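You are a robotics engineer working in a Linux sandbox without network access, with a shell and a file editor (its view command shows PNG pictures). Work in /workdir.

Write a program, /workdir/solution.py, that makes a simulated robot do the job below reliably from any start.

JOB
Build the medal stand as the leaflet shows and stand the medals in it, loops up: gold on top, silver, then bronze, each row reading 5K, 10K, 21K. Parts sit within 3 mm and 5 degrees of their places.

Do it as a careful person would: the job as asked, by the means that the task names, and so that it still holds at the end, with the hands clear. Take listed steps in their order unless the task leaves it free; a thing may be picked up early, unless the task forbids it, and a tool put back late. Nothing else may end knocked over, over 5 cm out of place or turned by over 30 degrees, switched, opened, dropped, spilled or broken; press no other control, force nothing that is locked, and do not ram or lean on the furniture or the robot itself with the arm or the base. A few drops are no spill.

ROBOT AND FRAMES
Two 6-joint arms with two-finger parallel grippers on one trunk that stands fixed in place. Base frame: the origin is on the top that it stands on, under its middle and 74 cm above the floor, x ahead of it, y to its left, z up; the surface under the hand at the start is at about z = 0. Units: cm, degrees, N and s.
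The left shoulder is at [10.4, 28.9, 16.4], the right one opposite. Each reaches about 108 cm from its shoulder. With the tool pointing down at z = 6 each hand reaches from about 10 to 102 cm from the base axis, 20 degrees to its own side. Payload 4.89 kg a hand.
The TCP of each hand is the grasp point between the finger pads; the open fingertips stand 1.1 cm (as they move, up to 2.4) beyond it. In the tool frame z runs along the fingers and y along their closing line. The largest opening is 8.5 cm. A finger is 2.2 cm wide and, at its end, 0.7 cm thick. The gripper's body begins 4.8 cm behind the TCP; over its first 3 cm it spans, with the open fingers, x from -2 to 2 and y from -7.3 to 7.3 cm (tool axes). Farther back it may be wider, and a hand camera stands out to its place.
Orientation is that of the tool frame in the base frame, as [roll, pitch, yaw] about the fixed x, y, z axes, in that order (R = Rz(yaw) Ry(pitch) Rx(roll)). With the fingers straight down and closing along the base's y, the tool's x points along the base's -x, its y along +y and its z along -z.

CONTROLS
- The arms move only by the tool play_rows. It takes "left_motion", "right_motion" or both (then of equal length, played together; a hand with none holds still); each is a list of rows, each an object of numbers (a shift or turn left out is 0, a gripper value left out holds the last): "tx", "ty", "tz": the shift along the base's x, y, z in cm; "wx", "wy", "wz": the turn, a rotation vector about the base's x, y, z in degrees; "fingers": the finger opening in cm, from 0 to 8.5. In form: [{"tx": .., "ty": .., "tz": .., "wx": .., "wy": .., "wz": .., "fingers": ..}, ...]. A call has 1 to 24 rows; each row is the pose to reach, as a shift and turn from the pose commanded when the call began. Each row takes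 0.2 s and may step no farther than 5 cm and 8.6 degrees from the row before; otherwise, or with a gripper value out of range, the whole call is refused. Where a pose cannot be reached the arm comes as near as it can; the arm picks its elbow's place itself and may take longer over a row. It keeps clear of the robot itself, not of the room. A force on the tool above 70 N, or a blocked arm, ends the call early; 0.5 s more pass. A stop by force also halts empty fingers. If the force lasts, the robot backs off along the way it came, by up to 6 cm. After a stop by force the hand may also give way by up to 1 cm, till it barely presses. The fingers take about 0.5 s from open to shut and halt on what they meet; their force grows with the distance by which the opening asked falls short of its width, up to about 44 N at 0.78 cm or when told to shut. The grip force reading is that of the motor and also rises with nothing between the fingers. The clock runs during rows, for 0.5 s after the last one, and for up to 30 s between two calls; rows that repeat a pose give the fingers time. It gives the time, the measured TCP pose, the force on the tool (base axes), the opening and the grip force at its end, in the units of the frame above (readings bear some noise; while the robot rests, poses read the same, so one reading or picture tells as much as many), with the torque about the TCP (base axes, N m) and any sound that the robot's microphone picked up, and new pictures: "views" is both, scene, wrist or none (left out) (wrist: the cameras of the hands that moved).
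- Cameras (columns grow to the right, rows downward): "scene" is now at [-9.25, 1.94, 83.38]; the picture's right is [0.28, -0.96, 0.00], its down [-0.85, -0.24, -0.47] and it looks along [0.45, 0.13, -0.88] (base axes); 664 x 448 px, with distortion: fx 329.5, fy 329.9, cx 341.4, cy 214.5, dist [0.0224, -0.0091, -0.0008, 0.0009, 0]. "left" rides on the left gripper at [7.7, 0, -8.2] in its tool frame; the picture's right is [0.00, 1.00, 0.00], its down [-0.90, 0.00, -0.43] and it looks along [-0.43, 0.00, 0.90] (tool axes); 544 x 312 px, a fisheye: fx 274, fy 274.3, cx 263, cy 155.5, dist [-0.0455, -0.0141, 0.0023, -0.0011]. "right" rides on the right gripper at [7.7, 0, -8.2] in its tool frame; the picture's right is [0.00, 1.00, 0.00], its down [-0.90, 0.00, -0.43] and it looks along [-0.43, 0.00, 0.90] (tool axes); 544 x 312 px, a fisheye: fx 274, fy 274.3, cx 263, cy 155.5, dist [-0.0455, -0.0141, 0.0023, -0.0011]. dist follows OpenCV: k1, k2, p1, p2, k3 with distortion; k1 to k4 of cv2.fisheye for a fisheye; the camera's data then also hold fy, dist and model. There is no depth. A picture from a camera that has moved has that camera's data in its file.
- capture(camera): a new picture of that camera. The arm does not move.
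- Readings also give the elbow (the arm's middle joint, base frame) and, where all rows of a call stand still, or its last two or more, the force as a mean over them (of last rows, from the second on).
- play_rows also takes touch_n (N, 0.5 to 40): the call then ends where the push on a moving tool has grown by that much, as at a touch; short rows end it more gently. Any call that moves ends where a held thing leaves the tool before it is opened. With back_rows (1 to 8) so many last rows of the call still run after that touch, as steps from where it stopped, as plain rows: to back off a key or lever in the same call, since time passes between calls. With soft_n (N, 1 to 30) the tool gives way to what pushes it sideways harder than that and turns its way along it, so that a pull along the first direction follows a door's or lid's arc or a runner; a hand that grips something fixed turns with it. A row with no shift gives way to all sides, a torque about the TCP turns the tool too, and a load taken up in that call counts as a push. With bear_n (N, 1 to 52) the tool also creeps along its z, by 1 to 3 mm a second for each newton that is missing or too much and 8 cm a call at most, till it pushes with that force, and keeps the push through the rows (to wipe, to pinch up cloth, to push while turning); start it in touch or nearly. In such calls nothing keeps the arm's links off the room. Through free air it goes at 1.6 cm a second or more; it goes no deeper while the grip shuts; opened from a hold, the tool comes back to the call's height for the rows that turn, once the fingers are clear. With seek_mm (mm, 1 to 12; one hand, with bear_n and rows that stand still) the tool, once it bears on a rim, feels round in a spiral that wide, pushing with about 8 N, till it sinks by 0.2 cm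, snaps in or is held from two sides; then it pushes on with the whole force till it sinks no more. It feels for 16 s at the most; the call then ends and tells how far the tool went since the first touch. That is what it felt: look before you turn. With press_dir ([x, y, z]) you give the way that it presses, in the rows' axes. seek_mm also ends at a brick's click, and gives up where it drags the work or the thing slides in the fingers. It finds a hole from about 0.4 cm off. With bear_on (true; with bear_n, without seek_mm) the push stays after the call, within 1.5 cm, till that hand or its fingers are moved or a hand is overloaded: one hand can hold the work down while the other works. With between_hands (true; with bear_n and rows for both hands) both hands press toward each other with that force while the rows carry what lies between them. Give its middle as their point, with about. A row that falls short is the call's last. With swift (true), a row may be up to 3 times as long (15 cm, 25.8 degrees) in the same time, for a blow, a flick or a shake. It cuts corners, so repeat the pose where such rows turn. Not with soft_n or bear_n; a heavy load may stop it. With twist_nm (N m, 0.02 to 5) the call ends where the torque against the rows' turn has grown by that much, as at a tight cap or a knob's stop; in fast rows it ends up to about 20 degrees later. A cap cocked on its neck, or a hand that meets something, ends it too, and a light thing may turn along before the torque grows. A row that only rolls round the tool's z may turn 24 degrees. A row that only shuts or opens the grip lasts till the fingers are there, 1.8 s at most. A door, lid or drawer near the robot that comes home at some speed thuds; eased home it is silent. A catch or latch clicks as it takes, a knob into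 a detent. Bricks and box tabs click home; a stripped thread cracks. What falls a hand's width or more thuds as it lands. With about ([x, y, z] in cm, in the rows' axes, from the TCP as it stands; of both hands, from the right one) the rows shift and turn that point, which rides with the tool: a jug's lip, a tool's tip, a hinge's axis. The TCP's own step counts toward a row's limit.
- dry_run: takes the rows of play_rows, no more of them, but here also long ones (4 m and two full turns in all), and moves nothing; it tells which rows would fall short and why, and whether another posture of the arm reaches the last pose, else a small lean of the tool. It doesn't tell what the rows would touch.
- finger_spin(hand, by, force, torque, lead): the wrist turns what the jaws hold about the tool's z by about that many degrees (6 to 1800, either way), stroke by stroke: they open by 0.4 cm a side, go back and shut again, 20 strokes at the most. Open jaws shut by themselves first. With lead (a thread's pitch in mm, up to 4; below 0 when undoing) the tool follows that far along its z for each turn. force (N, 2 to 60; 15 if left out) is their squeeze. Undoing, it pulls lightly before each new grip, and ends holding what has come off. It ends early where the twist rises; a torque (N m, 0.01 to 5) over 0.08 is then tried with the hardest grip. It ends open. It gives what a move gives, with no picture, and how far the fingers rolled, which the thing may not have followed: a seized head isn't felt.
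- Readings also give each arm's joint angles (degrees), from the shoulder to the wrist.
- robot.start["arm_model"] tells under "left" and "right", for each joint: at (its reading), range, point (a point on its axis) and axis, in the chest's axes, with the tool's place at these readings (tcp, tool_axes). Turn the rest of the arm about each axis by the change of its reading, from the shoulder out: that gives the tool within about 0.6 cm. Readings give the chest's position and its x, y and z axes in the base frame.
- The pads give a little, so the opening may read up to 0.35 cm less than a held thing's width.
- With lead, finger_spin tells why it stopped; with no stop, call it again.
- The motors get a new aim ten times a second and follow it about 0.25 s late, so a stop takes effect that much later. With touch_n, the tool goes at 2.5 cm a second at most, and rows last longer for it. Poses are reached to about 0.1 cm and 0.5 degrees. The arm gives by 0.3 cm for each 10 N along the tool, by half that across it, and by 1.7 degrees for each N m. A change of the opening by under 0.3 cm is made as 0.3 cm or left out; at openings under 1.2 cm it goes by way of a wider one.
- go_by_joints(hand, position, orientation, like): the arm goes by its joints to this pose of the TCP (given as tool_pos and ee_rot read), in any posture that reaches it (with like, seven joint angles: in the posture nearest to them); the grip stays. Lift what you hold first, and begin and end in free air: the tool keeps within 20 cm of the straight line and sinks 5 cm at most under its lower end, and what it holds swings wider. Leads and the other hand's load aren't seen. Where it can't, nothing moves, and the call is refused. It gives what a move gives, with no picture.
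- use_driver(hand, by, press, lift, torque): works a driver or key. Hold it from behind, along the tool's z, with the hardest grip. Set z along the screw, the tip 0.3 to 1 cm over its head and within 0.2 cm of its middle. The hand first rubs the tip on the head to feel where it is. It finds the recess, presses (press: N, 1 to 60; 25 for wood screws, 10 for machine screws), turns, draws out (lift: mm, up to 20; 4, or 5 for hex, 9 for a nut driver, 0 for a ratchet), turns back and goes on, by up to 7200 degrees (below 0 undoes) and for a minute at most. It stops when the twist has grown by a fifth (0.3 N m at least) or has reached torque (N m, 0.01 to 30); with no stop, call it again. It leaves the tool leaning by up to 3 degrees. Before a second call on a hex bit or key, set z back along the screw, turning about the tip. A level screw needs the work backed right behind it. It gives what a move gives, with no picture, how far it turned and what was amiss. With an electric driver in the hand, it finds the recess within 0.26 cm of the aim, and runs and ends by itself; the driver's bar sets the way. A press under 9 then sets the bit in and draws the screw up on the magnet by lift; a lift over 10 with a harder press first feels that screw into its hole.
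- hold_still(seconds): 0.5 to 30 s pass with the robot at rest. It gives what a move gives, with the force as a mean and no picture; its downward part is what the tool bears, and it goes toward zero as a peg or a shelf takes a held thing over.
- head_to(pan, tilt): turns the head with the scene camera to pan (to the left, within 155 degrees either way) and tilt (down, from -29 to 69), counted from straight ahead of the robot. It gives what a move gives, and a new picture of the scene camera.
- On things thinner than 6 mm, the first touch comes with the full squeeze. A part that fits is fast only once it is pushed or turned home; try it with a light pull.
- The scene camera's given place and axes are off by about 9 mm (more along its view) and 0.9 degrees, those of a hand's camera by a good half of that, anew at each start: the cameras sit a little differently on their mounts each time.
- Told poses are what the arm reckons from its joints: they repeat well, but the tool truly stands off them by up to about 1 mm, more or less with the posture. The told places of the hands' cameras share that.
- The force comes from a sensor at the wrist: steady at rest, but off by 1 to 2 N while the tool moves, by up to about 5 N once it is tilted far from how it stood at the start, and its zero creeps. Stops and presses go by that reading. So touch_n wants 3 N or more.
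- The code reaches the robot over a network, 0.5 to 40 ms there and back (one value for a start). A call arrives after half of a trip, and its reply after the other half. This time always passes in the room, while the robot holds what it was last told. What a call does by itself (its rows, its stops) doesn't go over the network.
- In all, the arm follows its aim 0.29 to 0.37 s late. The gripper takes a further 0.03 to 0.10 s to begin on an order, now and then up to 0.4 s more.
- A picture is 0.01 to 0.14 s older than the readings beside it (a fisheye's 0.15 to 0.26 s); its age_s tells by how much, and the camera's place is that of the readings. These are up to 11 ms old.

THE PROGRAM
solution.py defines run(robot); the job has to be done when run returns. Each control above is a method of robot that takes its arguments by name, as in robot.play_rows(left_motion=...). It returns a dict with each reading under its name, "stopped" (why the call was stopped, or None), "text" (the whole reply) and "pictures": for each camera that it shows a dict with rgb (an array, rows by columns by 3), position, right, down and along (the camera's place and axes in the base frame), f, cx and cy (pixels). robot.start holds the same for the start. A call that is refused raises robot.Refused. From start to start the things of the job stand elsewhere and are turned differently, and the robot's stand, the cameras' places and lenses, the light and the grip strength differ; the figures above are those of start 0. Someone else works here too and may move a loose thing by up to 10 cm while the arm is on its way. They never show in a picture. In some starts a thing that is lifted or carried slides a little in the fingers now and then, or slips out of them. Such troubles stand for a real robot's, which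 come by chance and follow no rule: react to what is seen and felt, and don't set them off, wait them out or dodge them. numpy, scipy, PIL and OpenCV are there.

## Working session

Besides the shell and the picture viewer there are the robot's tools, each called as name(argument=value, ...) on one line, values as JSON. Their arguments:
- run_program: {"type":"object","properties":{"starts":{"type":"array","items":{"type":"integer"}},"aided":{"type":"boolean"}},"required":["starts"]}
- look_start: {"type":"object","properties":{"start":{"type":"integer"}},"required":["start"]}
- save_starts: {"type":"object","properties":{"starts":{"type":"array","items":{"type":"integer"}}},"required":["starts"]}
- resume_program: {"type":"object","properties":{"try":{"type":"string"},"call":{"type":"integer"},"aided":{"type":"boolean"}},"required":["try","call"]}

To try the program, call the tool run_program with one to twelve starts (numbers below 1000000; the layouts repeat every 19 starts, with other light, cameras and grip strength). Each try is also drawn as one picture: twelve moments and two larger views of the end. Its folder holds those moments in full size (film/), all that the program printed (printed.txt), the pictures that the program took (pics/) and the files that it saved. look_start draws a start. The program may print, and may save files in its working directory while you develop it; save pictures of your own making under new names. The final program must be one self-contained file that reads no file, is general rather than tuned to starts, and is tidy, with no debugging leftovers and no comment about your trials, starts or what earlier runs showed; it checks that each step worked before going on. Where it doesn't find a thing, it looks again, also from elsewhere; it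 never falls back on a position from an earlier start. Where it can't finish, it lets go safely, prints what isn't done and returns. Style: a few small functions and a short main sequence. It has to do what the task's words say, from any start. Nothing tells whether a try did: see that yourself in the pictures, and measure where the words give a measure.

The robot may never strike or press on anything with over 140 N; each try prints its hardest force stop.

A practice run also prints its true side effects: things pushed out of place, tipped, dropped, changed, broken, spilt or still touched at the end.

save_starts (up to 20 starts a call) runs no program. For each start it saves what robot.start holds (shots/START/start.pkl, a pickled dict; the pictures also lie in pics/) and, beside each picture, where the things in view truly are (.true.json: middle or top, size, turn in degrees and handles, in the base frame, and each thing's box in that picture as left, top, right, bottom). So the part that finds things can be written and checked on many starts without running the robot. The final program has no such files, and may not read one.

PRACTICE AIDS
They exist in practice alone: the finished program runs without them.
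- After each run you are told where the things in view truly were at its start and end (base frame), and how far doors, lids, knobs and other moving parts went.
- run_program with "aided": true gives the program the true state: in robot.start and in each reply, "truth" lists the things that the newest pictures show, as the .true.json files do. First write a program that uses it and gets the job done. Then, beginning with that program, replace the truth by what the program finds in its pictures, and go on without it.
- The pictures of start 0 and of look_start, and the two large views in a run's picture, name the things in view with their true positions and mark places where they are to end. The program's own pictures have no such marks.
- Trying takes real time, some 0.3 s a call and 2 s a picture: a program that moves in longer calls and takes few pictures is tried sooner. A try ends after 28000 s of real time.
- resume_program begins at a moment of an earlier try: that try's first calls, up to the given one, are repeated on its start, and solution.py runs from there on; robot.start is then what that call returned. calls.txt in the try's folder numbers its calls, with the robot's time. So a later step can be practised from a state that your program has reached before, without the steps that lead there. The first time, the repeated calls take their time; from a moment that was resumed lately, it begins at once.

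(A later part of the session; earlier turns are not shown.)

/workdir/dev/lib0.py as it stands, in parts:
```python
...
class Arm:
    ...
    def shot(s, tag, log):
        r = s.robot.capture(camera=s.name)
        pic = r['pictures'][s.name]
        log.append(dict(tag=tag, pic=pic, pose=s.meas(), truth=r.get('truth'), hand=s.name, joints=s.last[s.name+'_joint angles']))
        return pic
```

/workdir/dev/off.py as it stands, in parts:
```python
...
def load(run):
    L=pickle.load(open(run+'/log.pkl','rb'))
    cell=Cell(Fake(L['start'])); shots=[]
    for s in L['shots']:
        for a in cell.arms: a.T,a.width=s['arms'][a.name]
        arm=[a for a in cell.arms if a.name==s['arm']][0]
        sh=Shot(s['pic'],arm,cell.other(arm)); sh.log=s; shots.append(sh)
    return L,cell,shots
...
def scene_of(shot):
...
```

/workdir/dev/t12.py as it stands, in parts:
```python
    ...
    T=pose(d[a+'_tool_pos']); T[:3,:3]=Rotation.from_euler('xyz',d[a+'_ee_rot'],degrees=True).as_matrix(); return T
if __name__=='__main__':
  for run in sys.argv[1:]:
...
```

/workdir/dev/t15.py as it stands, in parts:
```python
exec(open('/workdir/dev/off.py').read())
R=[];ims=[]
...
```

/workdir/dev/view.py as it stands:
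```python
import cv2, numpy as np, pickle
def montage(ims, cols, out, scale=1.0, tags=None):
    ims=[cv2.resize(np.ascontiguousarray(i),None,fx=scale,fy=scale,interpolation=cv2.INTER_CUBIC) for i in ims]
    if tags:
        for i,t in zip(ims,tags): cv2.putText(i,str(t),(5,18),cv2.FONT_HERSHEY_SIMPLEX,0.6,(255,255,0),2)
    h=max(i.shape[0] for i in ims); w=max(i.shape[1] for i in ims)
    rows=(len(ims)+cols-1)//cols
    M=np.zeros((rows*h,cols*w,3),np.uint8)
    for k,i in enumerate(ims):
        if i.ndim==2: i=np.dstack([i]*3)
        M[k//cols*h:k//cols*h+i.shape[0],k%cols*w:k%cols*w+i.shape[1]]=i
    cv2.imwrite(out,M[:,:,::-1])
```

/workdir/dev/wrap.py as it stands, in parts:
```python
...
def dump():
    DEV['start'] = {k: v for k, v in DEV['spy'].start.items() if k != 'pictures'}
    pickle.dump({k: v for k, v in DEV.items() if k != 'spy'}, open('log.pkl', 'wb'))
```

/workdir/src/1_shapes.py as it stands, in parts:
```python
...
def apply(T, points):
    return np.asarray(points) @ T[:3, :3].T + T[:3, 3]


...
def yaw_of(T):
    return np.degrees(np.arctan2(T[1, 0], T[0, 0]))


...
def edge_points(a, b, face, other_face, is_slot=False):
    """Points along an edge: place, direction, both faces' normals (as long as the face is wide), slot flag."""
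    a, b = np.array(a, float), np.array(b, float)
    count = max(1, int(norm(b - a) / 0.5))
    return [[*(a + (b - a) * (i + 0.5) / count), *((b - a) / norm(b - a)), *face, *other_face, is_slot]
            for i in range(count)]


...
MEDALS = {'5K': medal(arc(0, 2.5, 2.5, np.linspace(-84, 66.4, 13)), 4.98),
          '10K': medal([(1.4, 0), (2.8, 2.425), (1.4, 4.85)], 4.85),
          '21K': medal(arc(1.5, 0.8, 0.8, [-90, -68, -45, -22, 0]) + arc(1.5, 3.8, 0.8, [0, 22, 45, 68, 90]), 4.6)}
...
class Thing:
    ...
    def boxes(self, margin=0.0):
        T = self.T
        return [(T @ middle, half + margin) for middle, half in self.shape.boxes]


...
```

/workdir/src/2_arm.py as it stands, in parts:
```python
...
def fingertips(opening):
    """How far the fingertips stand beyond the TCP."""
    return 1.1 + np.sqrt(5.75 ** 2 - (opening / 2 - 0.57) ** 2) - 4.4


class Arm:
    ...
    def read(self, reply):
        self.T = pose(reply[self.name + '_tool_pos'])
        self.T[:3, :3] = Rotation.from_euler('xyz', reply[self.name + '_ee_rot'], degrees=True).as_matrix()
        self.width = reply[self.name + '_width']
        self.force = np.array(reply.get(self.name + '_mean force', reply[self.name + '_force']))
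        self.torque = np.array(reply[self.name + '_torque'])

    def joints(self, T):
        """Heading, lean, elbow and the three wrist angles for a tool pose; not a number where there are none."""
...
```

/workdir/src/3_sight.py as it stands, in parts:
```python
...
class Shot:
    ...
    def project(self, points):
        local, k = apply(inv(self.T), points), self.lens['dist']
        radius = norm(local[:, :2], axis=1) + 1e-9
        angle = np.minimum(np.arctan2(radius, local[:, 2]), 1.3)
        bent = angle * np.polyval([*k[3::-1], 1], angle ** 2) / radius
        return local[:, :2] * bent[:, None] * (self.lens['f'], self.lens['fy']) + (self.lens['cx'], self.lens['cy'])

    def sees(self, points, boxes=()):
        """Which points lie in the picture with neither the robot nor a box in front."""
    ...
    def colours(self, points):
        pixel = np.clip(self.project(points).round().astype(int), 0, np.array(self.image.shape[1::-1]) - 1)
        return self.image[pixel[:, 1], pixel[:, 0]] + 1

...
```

View /workdir/pics/m.png

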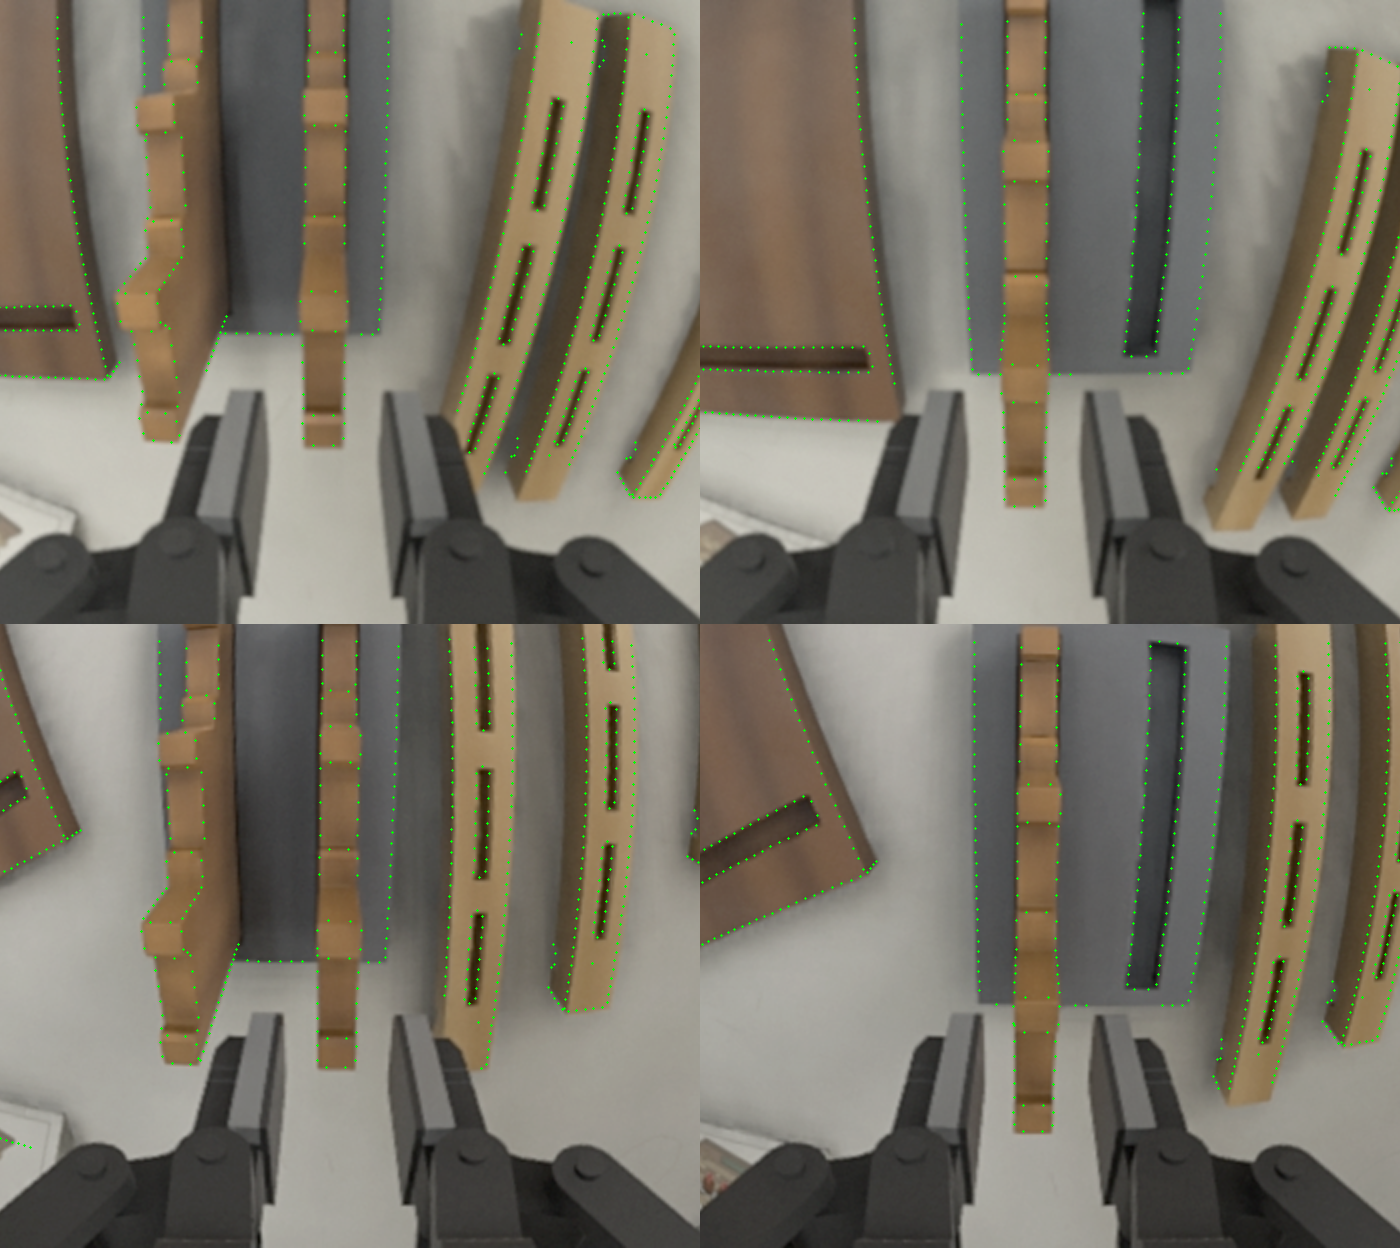

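```bash
cd /workdir && cat > dev/t16.py <<'E'
exec(open('/workdir/dev/off.py').read())
def pad_edges(w,tip,hx=1.1,th=0.3,L=3.7):
    e=[]
    for s in (-1,1):
        for y in (w/2,w/2+th): e+=edge_points((hx,s*y,tip-L+0.3),(hx,s*y,tip-0.2),X,Y)*1
        for z in (tip,tip-L): e+=edge_points((hx,s*w/2,z),(hx,s*(w/2+th),z),X,Y)
    return np.array(e)
if __name__=='__main__':
  ims=[]
  for run in sys.argv[1:]:
    L,cell,shots=load(run)
    s=[s for s in shots if s.log['by']=='install'][0]; s.arm.mount=s.log['mount']; T,w=s.log['arms'][s.arm.name]
    e=pad_edges(w,fingertips(w)); im=cv2.resize((255*(s.lens['rgb']/255.)**0.7).astype(np.uint8),None,fx=3,fy=3,interpolation=cv2.INTER_CUBIC)
    for p in s.project(apply(T,e[:,:3])): cv2.circle(im,tuple(np.round((p+0.5)*3-0.5).astype(int)),1,(0,255,0),-1)
    ims.append(im[540:860,600:1000]); print(w)
  montage(ims,4,'pics/m.png',1,sys.argv[1:])
E
python3 dev/t16.py runs/009_* | xargs
```

```text
2.37 2.36 2.4 2.4 2.36 2.44 2.44 2.39
```

View /workdir/pics/m.png

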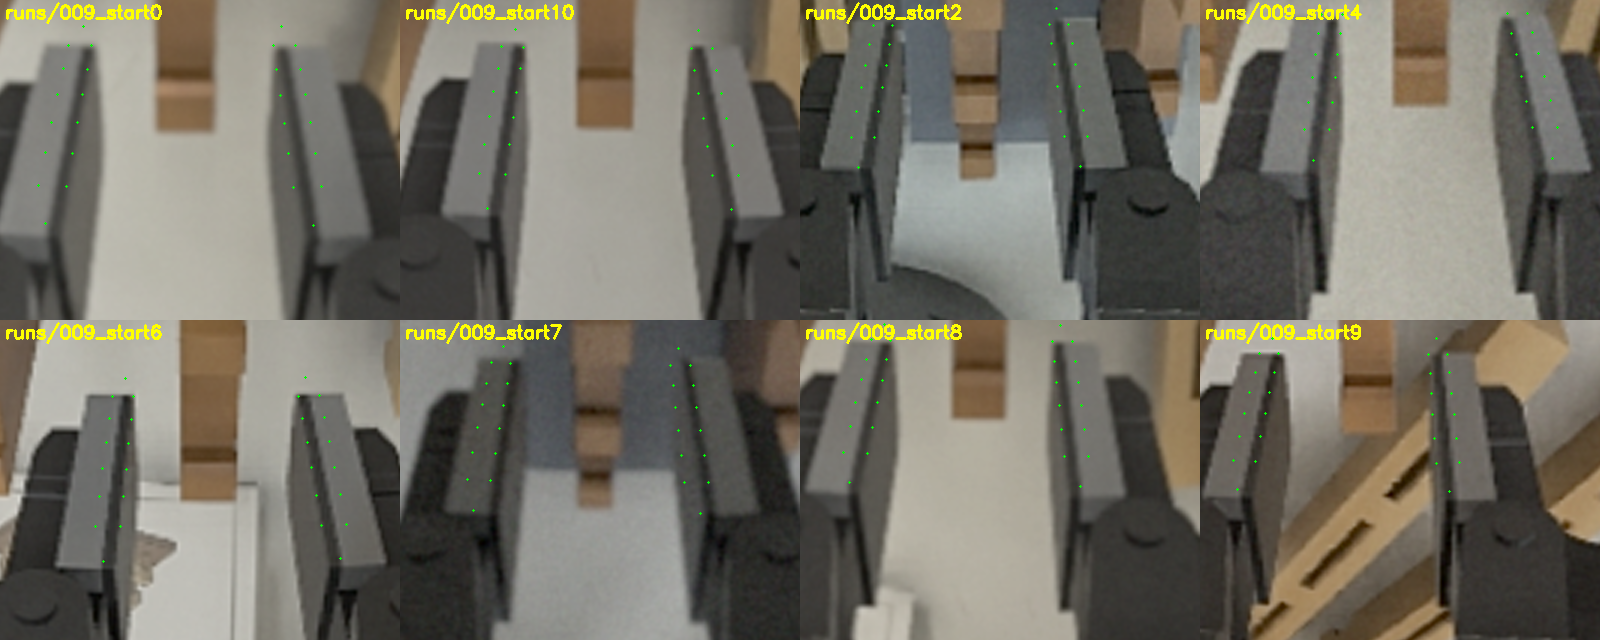

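```bash
cd /workdir && cat > dev/t17.py <<'E'
exec(open('/workdir/dev/off.py').read())
def finger_offset(shot,T,w):
    y=np.arange(-3,3,0.02)
    pts=np.array([(1.1,v,z) for z in fingertips(w)-np.arange(0.5,3.3,0.2) for v in y])
    g=cv2.remap(shot.image,np.float32(shot.project(apply(T,pts))).reshape(-1,len(y),2),None,cv2.INTER_CUBIC).mean((0,2))
    d=np.gradient(np.log(g+10)); 
    best=[]
    k=np.arange(int((w/2+0.05)/0.02),int((w/2+0.5)/0.02))
    for c in range(100,200):
        a,b=d[c+k],-d[c-k]; best.append(a@b/np.sqrt(a@a*(b@b)+1e-6)*np.sqrt(min(a@a,b@b))**0.5)
    best=np.array(best)
    return y[100+best.argmax()]
for run in sys.argv[1:]:
    L,cell,shots=load(run); out=[]
    for a in cell.arms:
        own=[s for s in shots if s.arm is a]
        a.mount=np.eye(4)
        raw=[finger_offset(s,*s.log['arms'][a.name]) for s in own[:7]]
        last=[s for s in shots if s.arm is a and norm(s.log['mount']-np.eye(4))>1e-6]
        cal=None
        if last:
            a.mount=last[0].log['mount']; cal=np.median([finger_offset(s,*s.log['arms'][a.name]) for s in own[:7]]).round(2)
        out+=[a.name,np.round(raw,2),cal]
    print(run[5:],*out)
E
python3 dev/t17.py runs/009_*
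```

```text
009_start0 left [-0.02  0.   -0.02 -0.02 -0.02  0.02 -0.04] 0.02 right [ 0.66 -0.92  0.64 -0.92  0.64 -0.58 -0.94] 0.12
009_start10 left [0.28 0.32 0.28 0.3  0.32 0.3  0.3 ] 0.02 right [-0.74 -0.74 -0.7  -0.68 -0.7  -0.7  -0.7 ] None
009_start2 left [-0.2  -0.16 -0.16 -0.18 -0.18 -0.14 -0.2 ] 0.04 right [0.02 0.04 0.   0.   0.   0.   0.02] 0.02
009_start4 left [ 0.5   0.82  0.5   0.48  0.52 -0.74 -0.78] -0.04 right [-0.98  0.18 -1.    0.2  -0.96 -1.    0.16] 0.04
009_start6 left [0.42 0.4  0.36 0.38 0.4  0.38 0.38] -0.02 right [-0.2  -0.2  -0.18 -0.2  -0.18 -0.2  -0.22] None
009_start7 left [0.2  0.18 0.2  0.2  0.18 0.24 0.16] 0.18 right [0.4  0.38 0.38 0.4  0.34 0.38 0.38] None
009_start8 left [-0.24 -0.24 -0.22 -0.24 -0.22 -0.24 -0.24] 0.0 right [0.22 0.2  0.2  0.2  0.2  0.54 0.18] None
009_start9 left [-0.44 -0.44 -0.44 -0.48 -0.42 -0.44 -0.44] 0.06 right [-0.1  -0.14 -0.18 -0.12 -0.12 -0.1  -0.14] None
```

```bash
cd /workdir && cat > dev/t17.py <<'E'
exec(open('/workdir/dev/off.py').read())
def finger_offset(shots):
    y=np.arange(-150,151)*0.02
    P=[]
    for s in shots:
        T,w=s.log['arms'][s.arm.name]
        pts=np.array([(1.1,v,z) for z in fingertips(w)-np.arange(0.5,3.3,0.2) for v in y])
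        P.append(np.log(s.colours(apply(T,pts)).sum(1)).reshape(-1,len(y)))
    g=np.median(P,0); k=np.arange(75)
    cost=[np.abs(g[:,c+k]-g[:,c-k]).mean() for c in range(90,211)]
    return y[90+np.argmin(cost)]
if __name__=='__main__':
 for run in sys.argv[1:]:
    L,cell,shots=load(run); out=[]
    for a in cell.arms:
        own=[s for s in shots if s.arm is a and s.log['by'] in('survey','<listcomp>')] or [s for s in shots if s.arm is a][:7]
        a.mount=np.eye(4)
        raw=[finger_offset([s]) for s in own]
        last=[s for s in shots if s.arm is a and norm(s.log['mount']-np.eye(4))>1e-6]
        cal=None; r=finger_offset(own)
        if last:
            a.mount=last[0].log['mount']; cal=finger_offset(own).round(2)
        out+=[a.name,np.round(raw,2),r.round(2),cal]
    print(run[5:],*out)
E
python3 dev/t17.py runs/009_*
```

```text
009_start0 left [-0.02  0.   -0.02 -0.02 -0.02  0.02 -0.04] -0.02 0.02 right [-0.56 -0.56 -0.58 -0.56 -0.58 -0.58 -0.6 ] -0.58 0.14
009_start10 left [ 0.28  0.3   0.28  0.3  -1.2   0.3   0.3 ] 0.3 0.02 right [-0.74 -0.74 -0.7   0.52 -0.7  -0.7  -0.68] -0.7 None
009_start2 left [-0.18 -0.16 -0.16 -0.18 -0.18 -0.14 -0.2 ] -0.16 0.04 right [0.02 0.06 0.   0.   0.   0.   0.  ] 0.0 0.04
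009_start4 left [0.48 0.44 0.5  0.48 0.52 0.5  0.46] 0.48 -0.04 right [0.16 0.18 0.16 0.2  0.18 0.16 0.16] 0.16 0.04
009_start6 left [ 0.4   0.38  0.36  0.36  0.4   0.38 -1.14] 0.38 -0.02 right [-0.2  -0.18 -0.18 -0.2  -0.18 -0.18 -0.2 ] -0.2 None
009_start7 left [0.2  0.18 0.2  0.2  0.18 0.22 0.16] 0.2 0.18 right [0.38 0.38 0.38 0.4  0.34 0.38 0.36] 0.38 None
009_start8 left [-0.24 -0.24 -0.22 -0.26 -0.22 -0.22 -0.22] -0.24 0.0 right [0.22 0.2  0.18 0.2  0.18 0.16 0.18] 0.2 None
009_start9 left [ 1.   -0.44 -0.44 -0.46 -0.42 -0.44 -0.44] -0.44 0.06 right [-0.1  -0.14 -0.16 -0.12 -0.12 -0.1  -0.14] -0.12 None
```

```bash
cd /workdir && grep -v '^$' runs/009_start0/printed.txt | tail -16 | head -8; ls shots | xargs; python3 - <<'E'
exec(open('dev/off.py').read())
import json
L,cell,shots=load('runs/009_start0')
s=shots[-1]
for n,T,h in s.log['things']:
    if 'K' not in n: print(n,T[:3,3].round(1),round(yaw_of(T)),h)
for a in cell.arms: print(a.name,a.T[:3,3],a.joints(a.T))
for st in range(19):
    try: tr=json.load(open(glob.glob(f'shots/{st}/pics/*scene*.true.json')[0]))
    except Exception as e: print(st,e); continue
    tr=tr if isinstance(tr,list) else tr.get('things',tr)
    print(st,len(tr),[(t['name'].split()[-1],*np.round(t['centre'][:2]).astype(int).tolist(),int(t['yaw'])) for t in tr if t['name'].split()[-1] in ('base','rail','plate')])
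E
```

```text
 look rail [0.64] [-0.04  0.02  0.03] [3.213e+01 5.830e+01 2.000e-02]
 take None 2.6
 look base [0.71] [-0.01  0.04 -0.04] [24.89 13.09  0.08]
 put [0.03 0.01 0.5 ] 2.6
 seek [ 0.28  0.42 -0.06] head pan, tilt: [16.1, 62.1]
 look rail [0.91 0.83] [-0.18  0.43  0.05] [-0.01 -3.48  3.75]
rail 68 right [ 0. -0.  0.] 0
 look rail [0.6] [-0.01  0.05  0.02] [31.91 43.63  0.08]
0 1 10 11 12 13 14 15 16 17 18 2 3 4 5 6 7 8 9
base [24.7 13.5  0.1] 4 None
leaflet [46.6 -1.8  0. ] -12 None
side rack [26.5 32.3  0.1] 4 None
side [13.7 14.2  1.1] 94 base
side [35.6 15.8  1.1] 94 base
medal rack [ 19.5 -12.7   0. ] -9 None
title plate [25.3  5.   1.1] 4 base
rail [25.  10.   3.9] 4 base
rail [31.9 43.6  0.1] -2 None
rail [31.4 48.3  0. ] 0 None
left [-7.37 21.97 57.12] [-89.915 -25.85   72.87   -0.3     0.001  -0.185]
right [32.03 43.54 10.49] [ 64.359  66.857  20.899   0.288   0.342 -66.661]
0 16 [('base', 25, 13, 6), ('rail', 32, 44, -2), ('rail', 32, 48, 0), ('rail', 32, 58, -6), ('plate', 12, -12, -99)]
1 16 [('base', 15, 17, 0), ('rail', 33, 72, -167), ('rail', 29, 51, 178), ('rail', 20, 63, 0), ('plate', 10, -11, -93)]
2 16 [('base', 26, 10, -85), ('rail', 34, 41, 0), ('rail', 44, 48, 8), ('rail', 28, 60, -168), ('plate', 28, -20, -93)]
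3 16 [('base', 31, -7, -179), ('rail', 44, 44, -153), ('rail', 50, 34, 2), ('rail', 45, 26, 4), ('plate', 22, -43, -81)]
4 16 [('base', 32, 2, 174), ('rail', 32, 33, -4), ('rail', 37, 38, -1), ('rail', 28, 53, -9), ('plate', 24, -25, -109)]
5 16 [('base', 19, 17, -4), ('rail', 35, 51, 0), ('rail', 45, 57, 3), ('rail', 51, 66, 177), ('plate', 26, -8, -112)]
6 16 [('base', 22, -3, 10), ('rail', 30, 27, 4), ('rail', 32, 33, -3), ('rail', 34, 44, -30), ('plate', 27, -29, -88)]
7 16 [('base', 25, 9, -172), ('rail', 33, 66, 2), ('rail', 40, 46, -14), ('rail', 42, 55, 2), ('plate', 14, -18, -94)]
8 16 [('base', 32, 3, -174), ('rail', 40, 33, -1), ('rail', 34, 43, 6), ('rail', 40, 56, -177), ('plate', 24, -29, -117)]
9 16 [('base', 23, -6, -6), ('rail', 40, 32, 3), ('rail', 35, 39, -2), ('rail', 32, 48, -167), ('plate', 20, -30, -94)]
10 16 [('base', 29, 10, 17), ('rail', 40, 43, 1), ('rail', 36, 49, 3), ('rail', 29, 58, 0), ('plate', 22, -22, -68)]
11 16 [('base', 36, 8, -92), ('rail', 44, 42, 171), ('rail', 44, 52, -12), ('rail', 31, 64, -169), ('plate', 16, -19, -90)]
12 16 [('base', 33, 10, -92), ('rail', 33, 43, -5), ('rail', 28, 50, 0), ('rail', 20, 58, 175), ('plate', 18, -22, -79)]
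13 16 [('base', 34, 12, 6), ('rail', 47, 41, -3), ('rail', 37, 46, 3), ('rail', 28, 61, -173), ('plate', 31, -22, -60)]
14 16 [('base', 29, 14, -1), ('rail', 36, 43, 1), ('rail', 34, 49, -2), ('rail', 34, 67, -171), ('plate', 12, -14, -108)]
15 16 [('base', 29, -6, -83), ('rail', 17, 27, 1), ('rail', 38, 35, -2), ('plate', 18, -36, -92)]
16 16 [('base', 34, -1, 171), ('rail', 31, 29, 1), ('rail', 36, 33, 0), ('rail', 42, 49, 133), ('plate', 24, -29, -118)]
17 16 [('base', 34, -9, 91), ('rail', 56, 17, -159), ('rail', 46, 28, -1), ('rail', 29, 40, 17), ('plate', 24, -44, -74)]
18 16 [('base', 35, -3, 100), ('rail', 31, 56, -4), ('rail', 51, 35, -20), ('rail', 38, 47, 1), ('plate', 18, -31, -96)]
```

```bash
cd /workdir && python3 - <<'E'
exec(open('dev/off.py').read())
ims=[]
for run in ('runs/009_start2','runs/009_start7'):
    L,cell,shots=load(run)
    for s in [s for s in shots if s.log['by']=='view'][:2]:
        s.arm.mount=s.log['mount']
        T=[T for n,T,h in s.log['things'] if n=='medal rack'][0]
        c=s.project(apply(T,[(0,0,2)]))[0].astype(int)
        im=(255*(s.lens['rgb']/255.)**0.7).astype(np.uint8)
        im=cv2.getRectSubPix(im,(280,200),(float(c[0]),float(c[1])))
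        ims.append(im)
montage(ims,2,'pics/m.png',2.4)
E
```

```text
(no output)
```

View /workdir/pics/m.png

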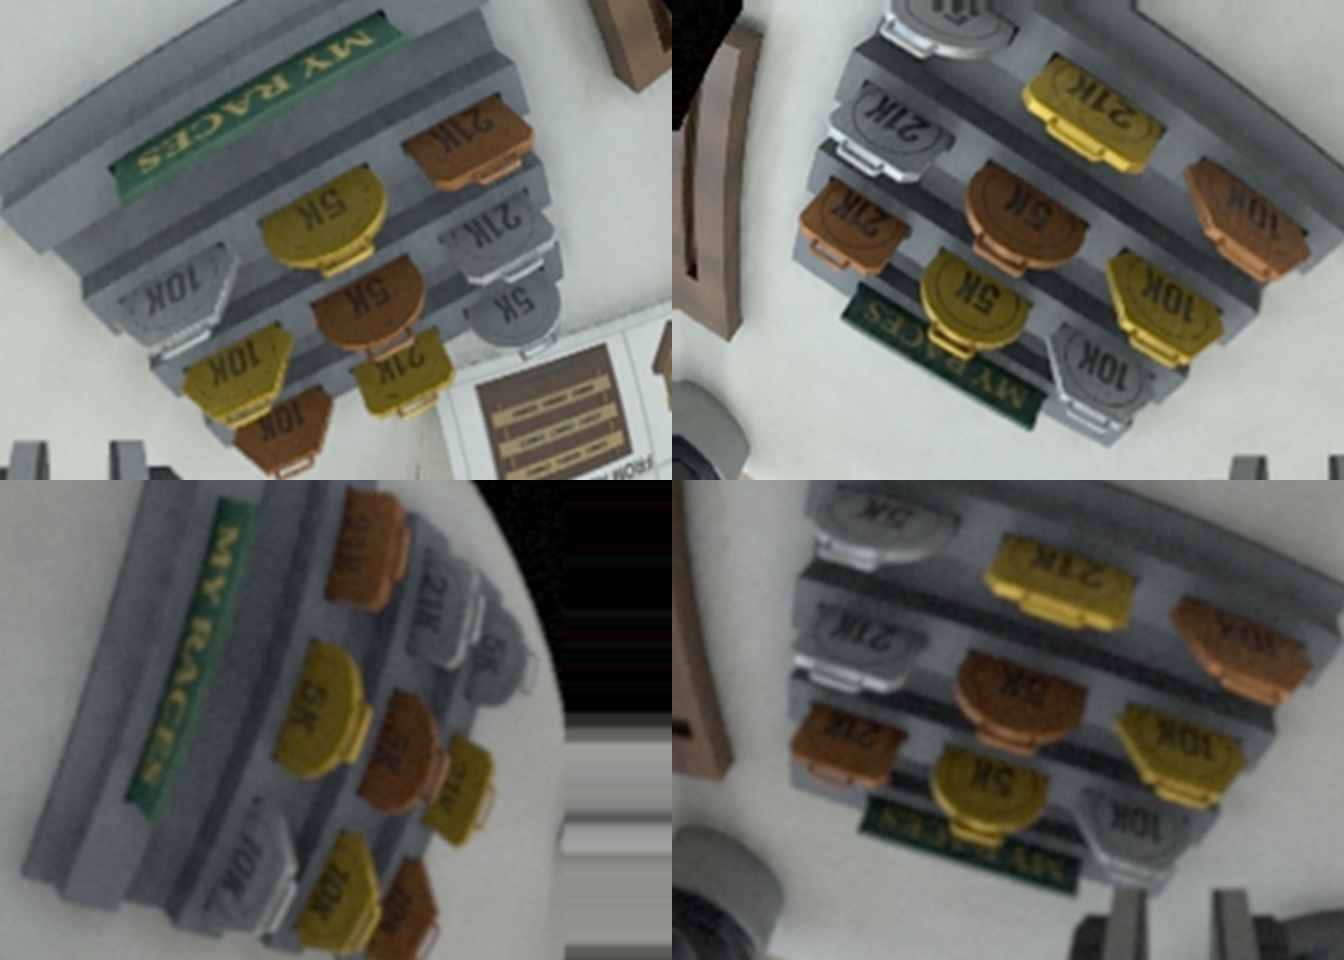

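```bash
cd /workdir && cat > dev/t18.py <<'E'
exec(open('/workdir/dev/off.py').read())
RACES=['10K','5K','21K','10K','5K','21K','10K','21K','5K']
u,v=np.meshgrid(np.arange(-3,3.01,0.05),np.arange(6,-0.01,-0.05))
acc={r:[] for r in MEDALS}; data=[]
for run in sorted(glob.glob('runs/009_*')):
    L,cell,shots=load(run)
    nxt=[s for s in shots if s.log['by']=='install'][0]
    things=scene_of(nxt); meds=[t for t in things if 'K' in t.name]
    views=[s for s in shots if s.log['by']=='view'][:2]
    for s in views:
        s.arm.mount=[x for x in shots if x.arm is s.arm][-1].log['mount'] if s.arm is not nxt.arm else nxt.log['mount']
    for m,r in zip(meds,RACES): m.shape=MEDALS[r]
    for m,r in zip(meds,RACES):
        for s in views:
            side=np.sign(apply(inv(m.T),s.T[:3,3])[1])
            P=apply(m.T,np.c_[-side*u.ravel(),np.full(u.size,0.2*side),v.ravel()])
            g=cv2.remap(s.image,np.float32(s.project(P)).reshape(*u.shape,2),None,cv2.INTER_CUBIC).sum(2)
            seen=s.sees(P,[b for t in things if t is not m for b in t.boxes()]).reshape(u.shape)
            g=g/np.median(g[50:85,35:85]); acc[r].append(np.where(seen,g,np.nan))
ims=[np.uint8(np.clip(np.nan_to_num(np.nanmedian(acc[r],0))*170,0,255)) for r in MEDALS]
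pickle.dump(acc,open('pics/faces.pkl','wb'))
montage(ims,3,'pics/m.png',4)
E
python3 dev/t18.py 2>/dev/null
```

```text
(no output)
```

View /workdir/pics/m.png

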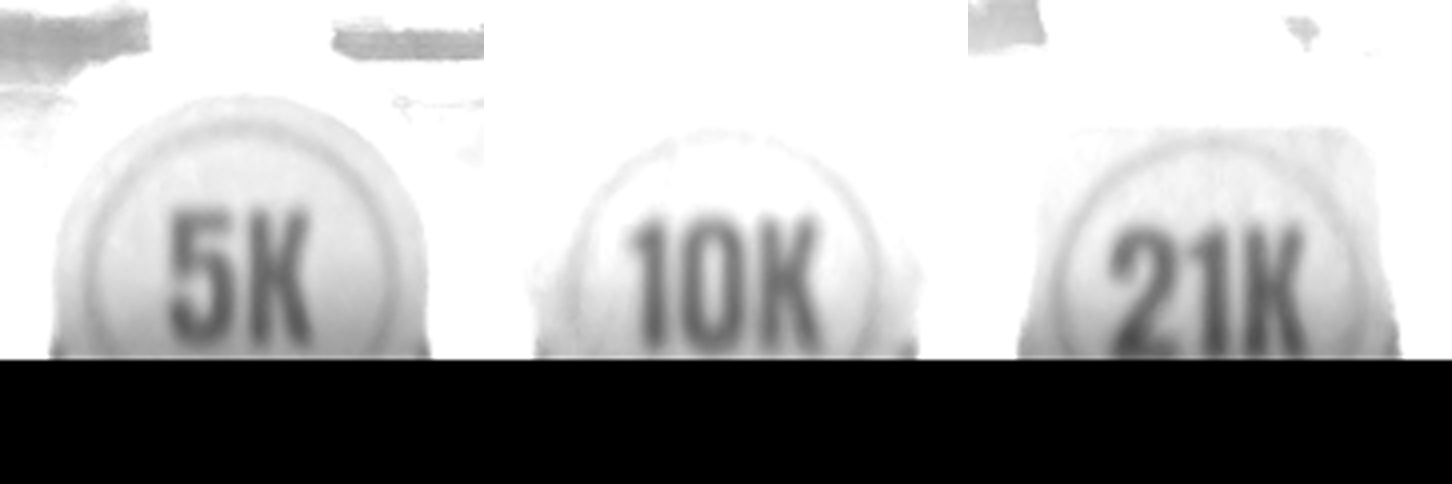

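```bash
cd /workdir && cat > dev/t19.py <<'E'
exec(open('/workdir/dev/off.py').read())
GLYPHS = {'0': [(0, 76), (-24, 55), (-24, -55), (0, -76), (24, -55), (24, 55), (0, 76)],
          '1': [(-28, 50), (0, 75), (0, -75)],
          '2': [(-25, 45), (0, 76), (25, 45), (-25, -73), (33, -73)],
          '5': [(28, 74), (-22, 74), (-25, 10), (5, 25), (25, 0), (25, -55), (0, -76), (-26, -50)],
          'K': [(0, 78), (0, -78), (0, -15), (52, 78), (20, 15), (55, -78)]}
def lettering(text, places):
    page = np.ones((240, 300), np.float32)
    for glyph, x in zip(text, places):
        cv2.polylines(page, [np.int32(GLYPHS[glyph]) * (1, -1) + (150 + x, 120)], False, 0, 22)
    return cv2.GaussianBlur(cv2.resize(page, (30, 24), interpolation=cv2.INTER_AREA), (0, 0), 0.9)
INK={'5K':(lettering('5K',(-49,20)),2.5),'10K':(lettering('10K',(-89,-17,55)),2.425),'21K':(lettering('21K',(-84,6,56)),2.3)}
RACES=['10K','5K','21K','10K','5K','21K','10K','21K','5K']
if __name__=='__main__':
 for run in sorted(glob.glob('runs/009_*')):
    L,cell,shots=load(run)
    nxt=[s for s in shots if s.log['by']=='install'][0]
    things=scene_of(nxt); meds=[t for t in things if 'K' in t.name]
    views=[s for s in shots if s.log['by']=='view'][:2]
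    for s in views:
        s.arm.mount=[x for x in shots if x.arm is s.arm][-1].log['mount'] if s.arm is not nxt.arm else nxt.log['mount']
    out=[]
    for m,r in zip(meds,RACES):
        sc={}
        for k,(ink,zc) in INK.items():
            tot=[]
            for s in views:
                u,v=np.meshgrid((np.arange(34)-16.5)*0.1,zc-(np.arange(23)-13.5)*0.1)
                side=np.sign(apply(inv(m.T),s.T[:3,3])[1])
                P=apply(m.T,np.c_[-side*u.ravel(),np.full(u.size,0.2*side),v.ravel()])
                g=np.log(cv2.remap(s.image,np.float32(s.project(P)).reshape(*u.shape,2),None,cv2.INTER_CUBIC).sum(2).clip(1))
                g=g-g.mean(1,keepdims=True); t=ink[:19]-ink[:19].mean(1,keepdims=True)
                tot.append(cv2.matchTemplate(g,t,cv2.TM_CCOEFF_NORMED).max())
            sc[k]=np.mean(tot)
        out.append(f"{sc[r]:.2f}/{max(v for k,v in sc.items() if k!=r):.2f}")
    print(run[9:],*out)
E
python3 dev/t19.py
```

```text
start0 0.89/0.67 0.93/0.50 0.88/0.65 0.90/0.65 0.90/0.49 0.90/0.67 0.63/0.41 0.55/0.38 0.35/0.27
start10 0.94/0.68 0.91/0.48 0.85/0.59 0.89/0.65 0.88/0.45 0.85/0.62 0.79/0.54 0.78/0.56 0.34/0.22
start2 0.92/0.64 0.87/0.47 0.82/0.60 0.88/0.60 0.86/0.46 0.85/0.59 0.83/0.54 0.76/0.53 0.53/0.30
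start4 0.90/0.64 0.86/0.56 0.80/0.55 0.83/0.61 0.83/0.52 0.86/0.59 0.78/0.56 0.78/0.53 0.48/0.32
start6 0.90/0.63 0.86/0.46 0.84/0.59 0.89/0.62 0.85/0.46 0.86/0.60 0.75/0.48 0.66/0.45 0.89/0.50
start7 0.86/0.68 0.89/0.43 0.80/0.58 0.86/0.65 0.83/0.40 0.89/0.64 0.72/0.52 0.69/0.51 0.89/0.46
start8 0.93/0.67 0.91/0.48 0.86/0.61 0.92/0.66 0.90/0.45 0.88/0.63 0.41/0.28 0.79/0.58 0.88/0.54
start9 0.93/0.68 0.87/0.49 0.83/0.57 0.91/0.64 0.86/0.44 0.85/0.60 0.85/0.56 0.79/0.55 0.90/0.48
```

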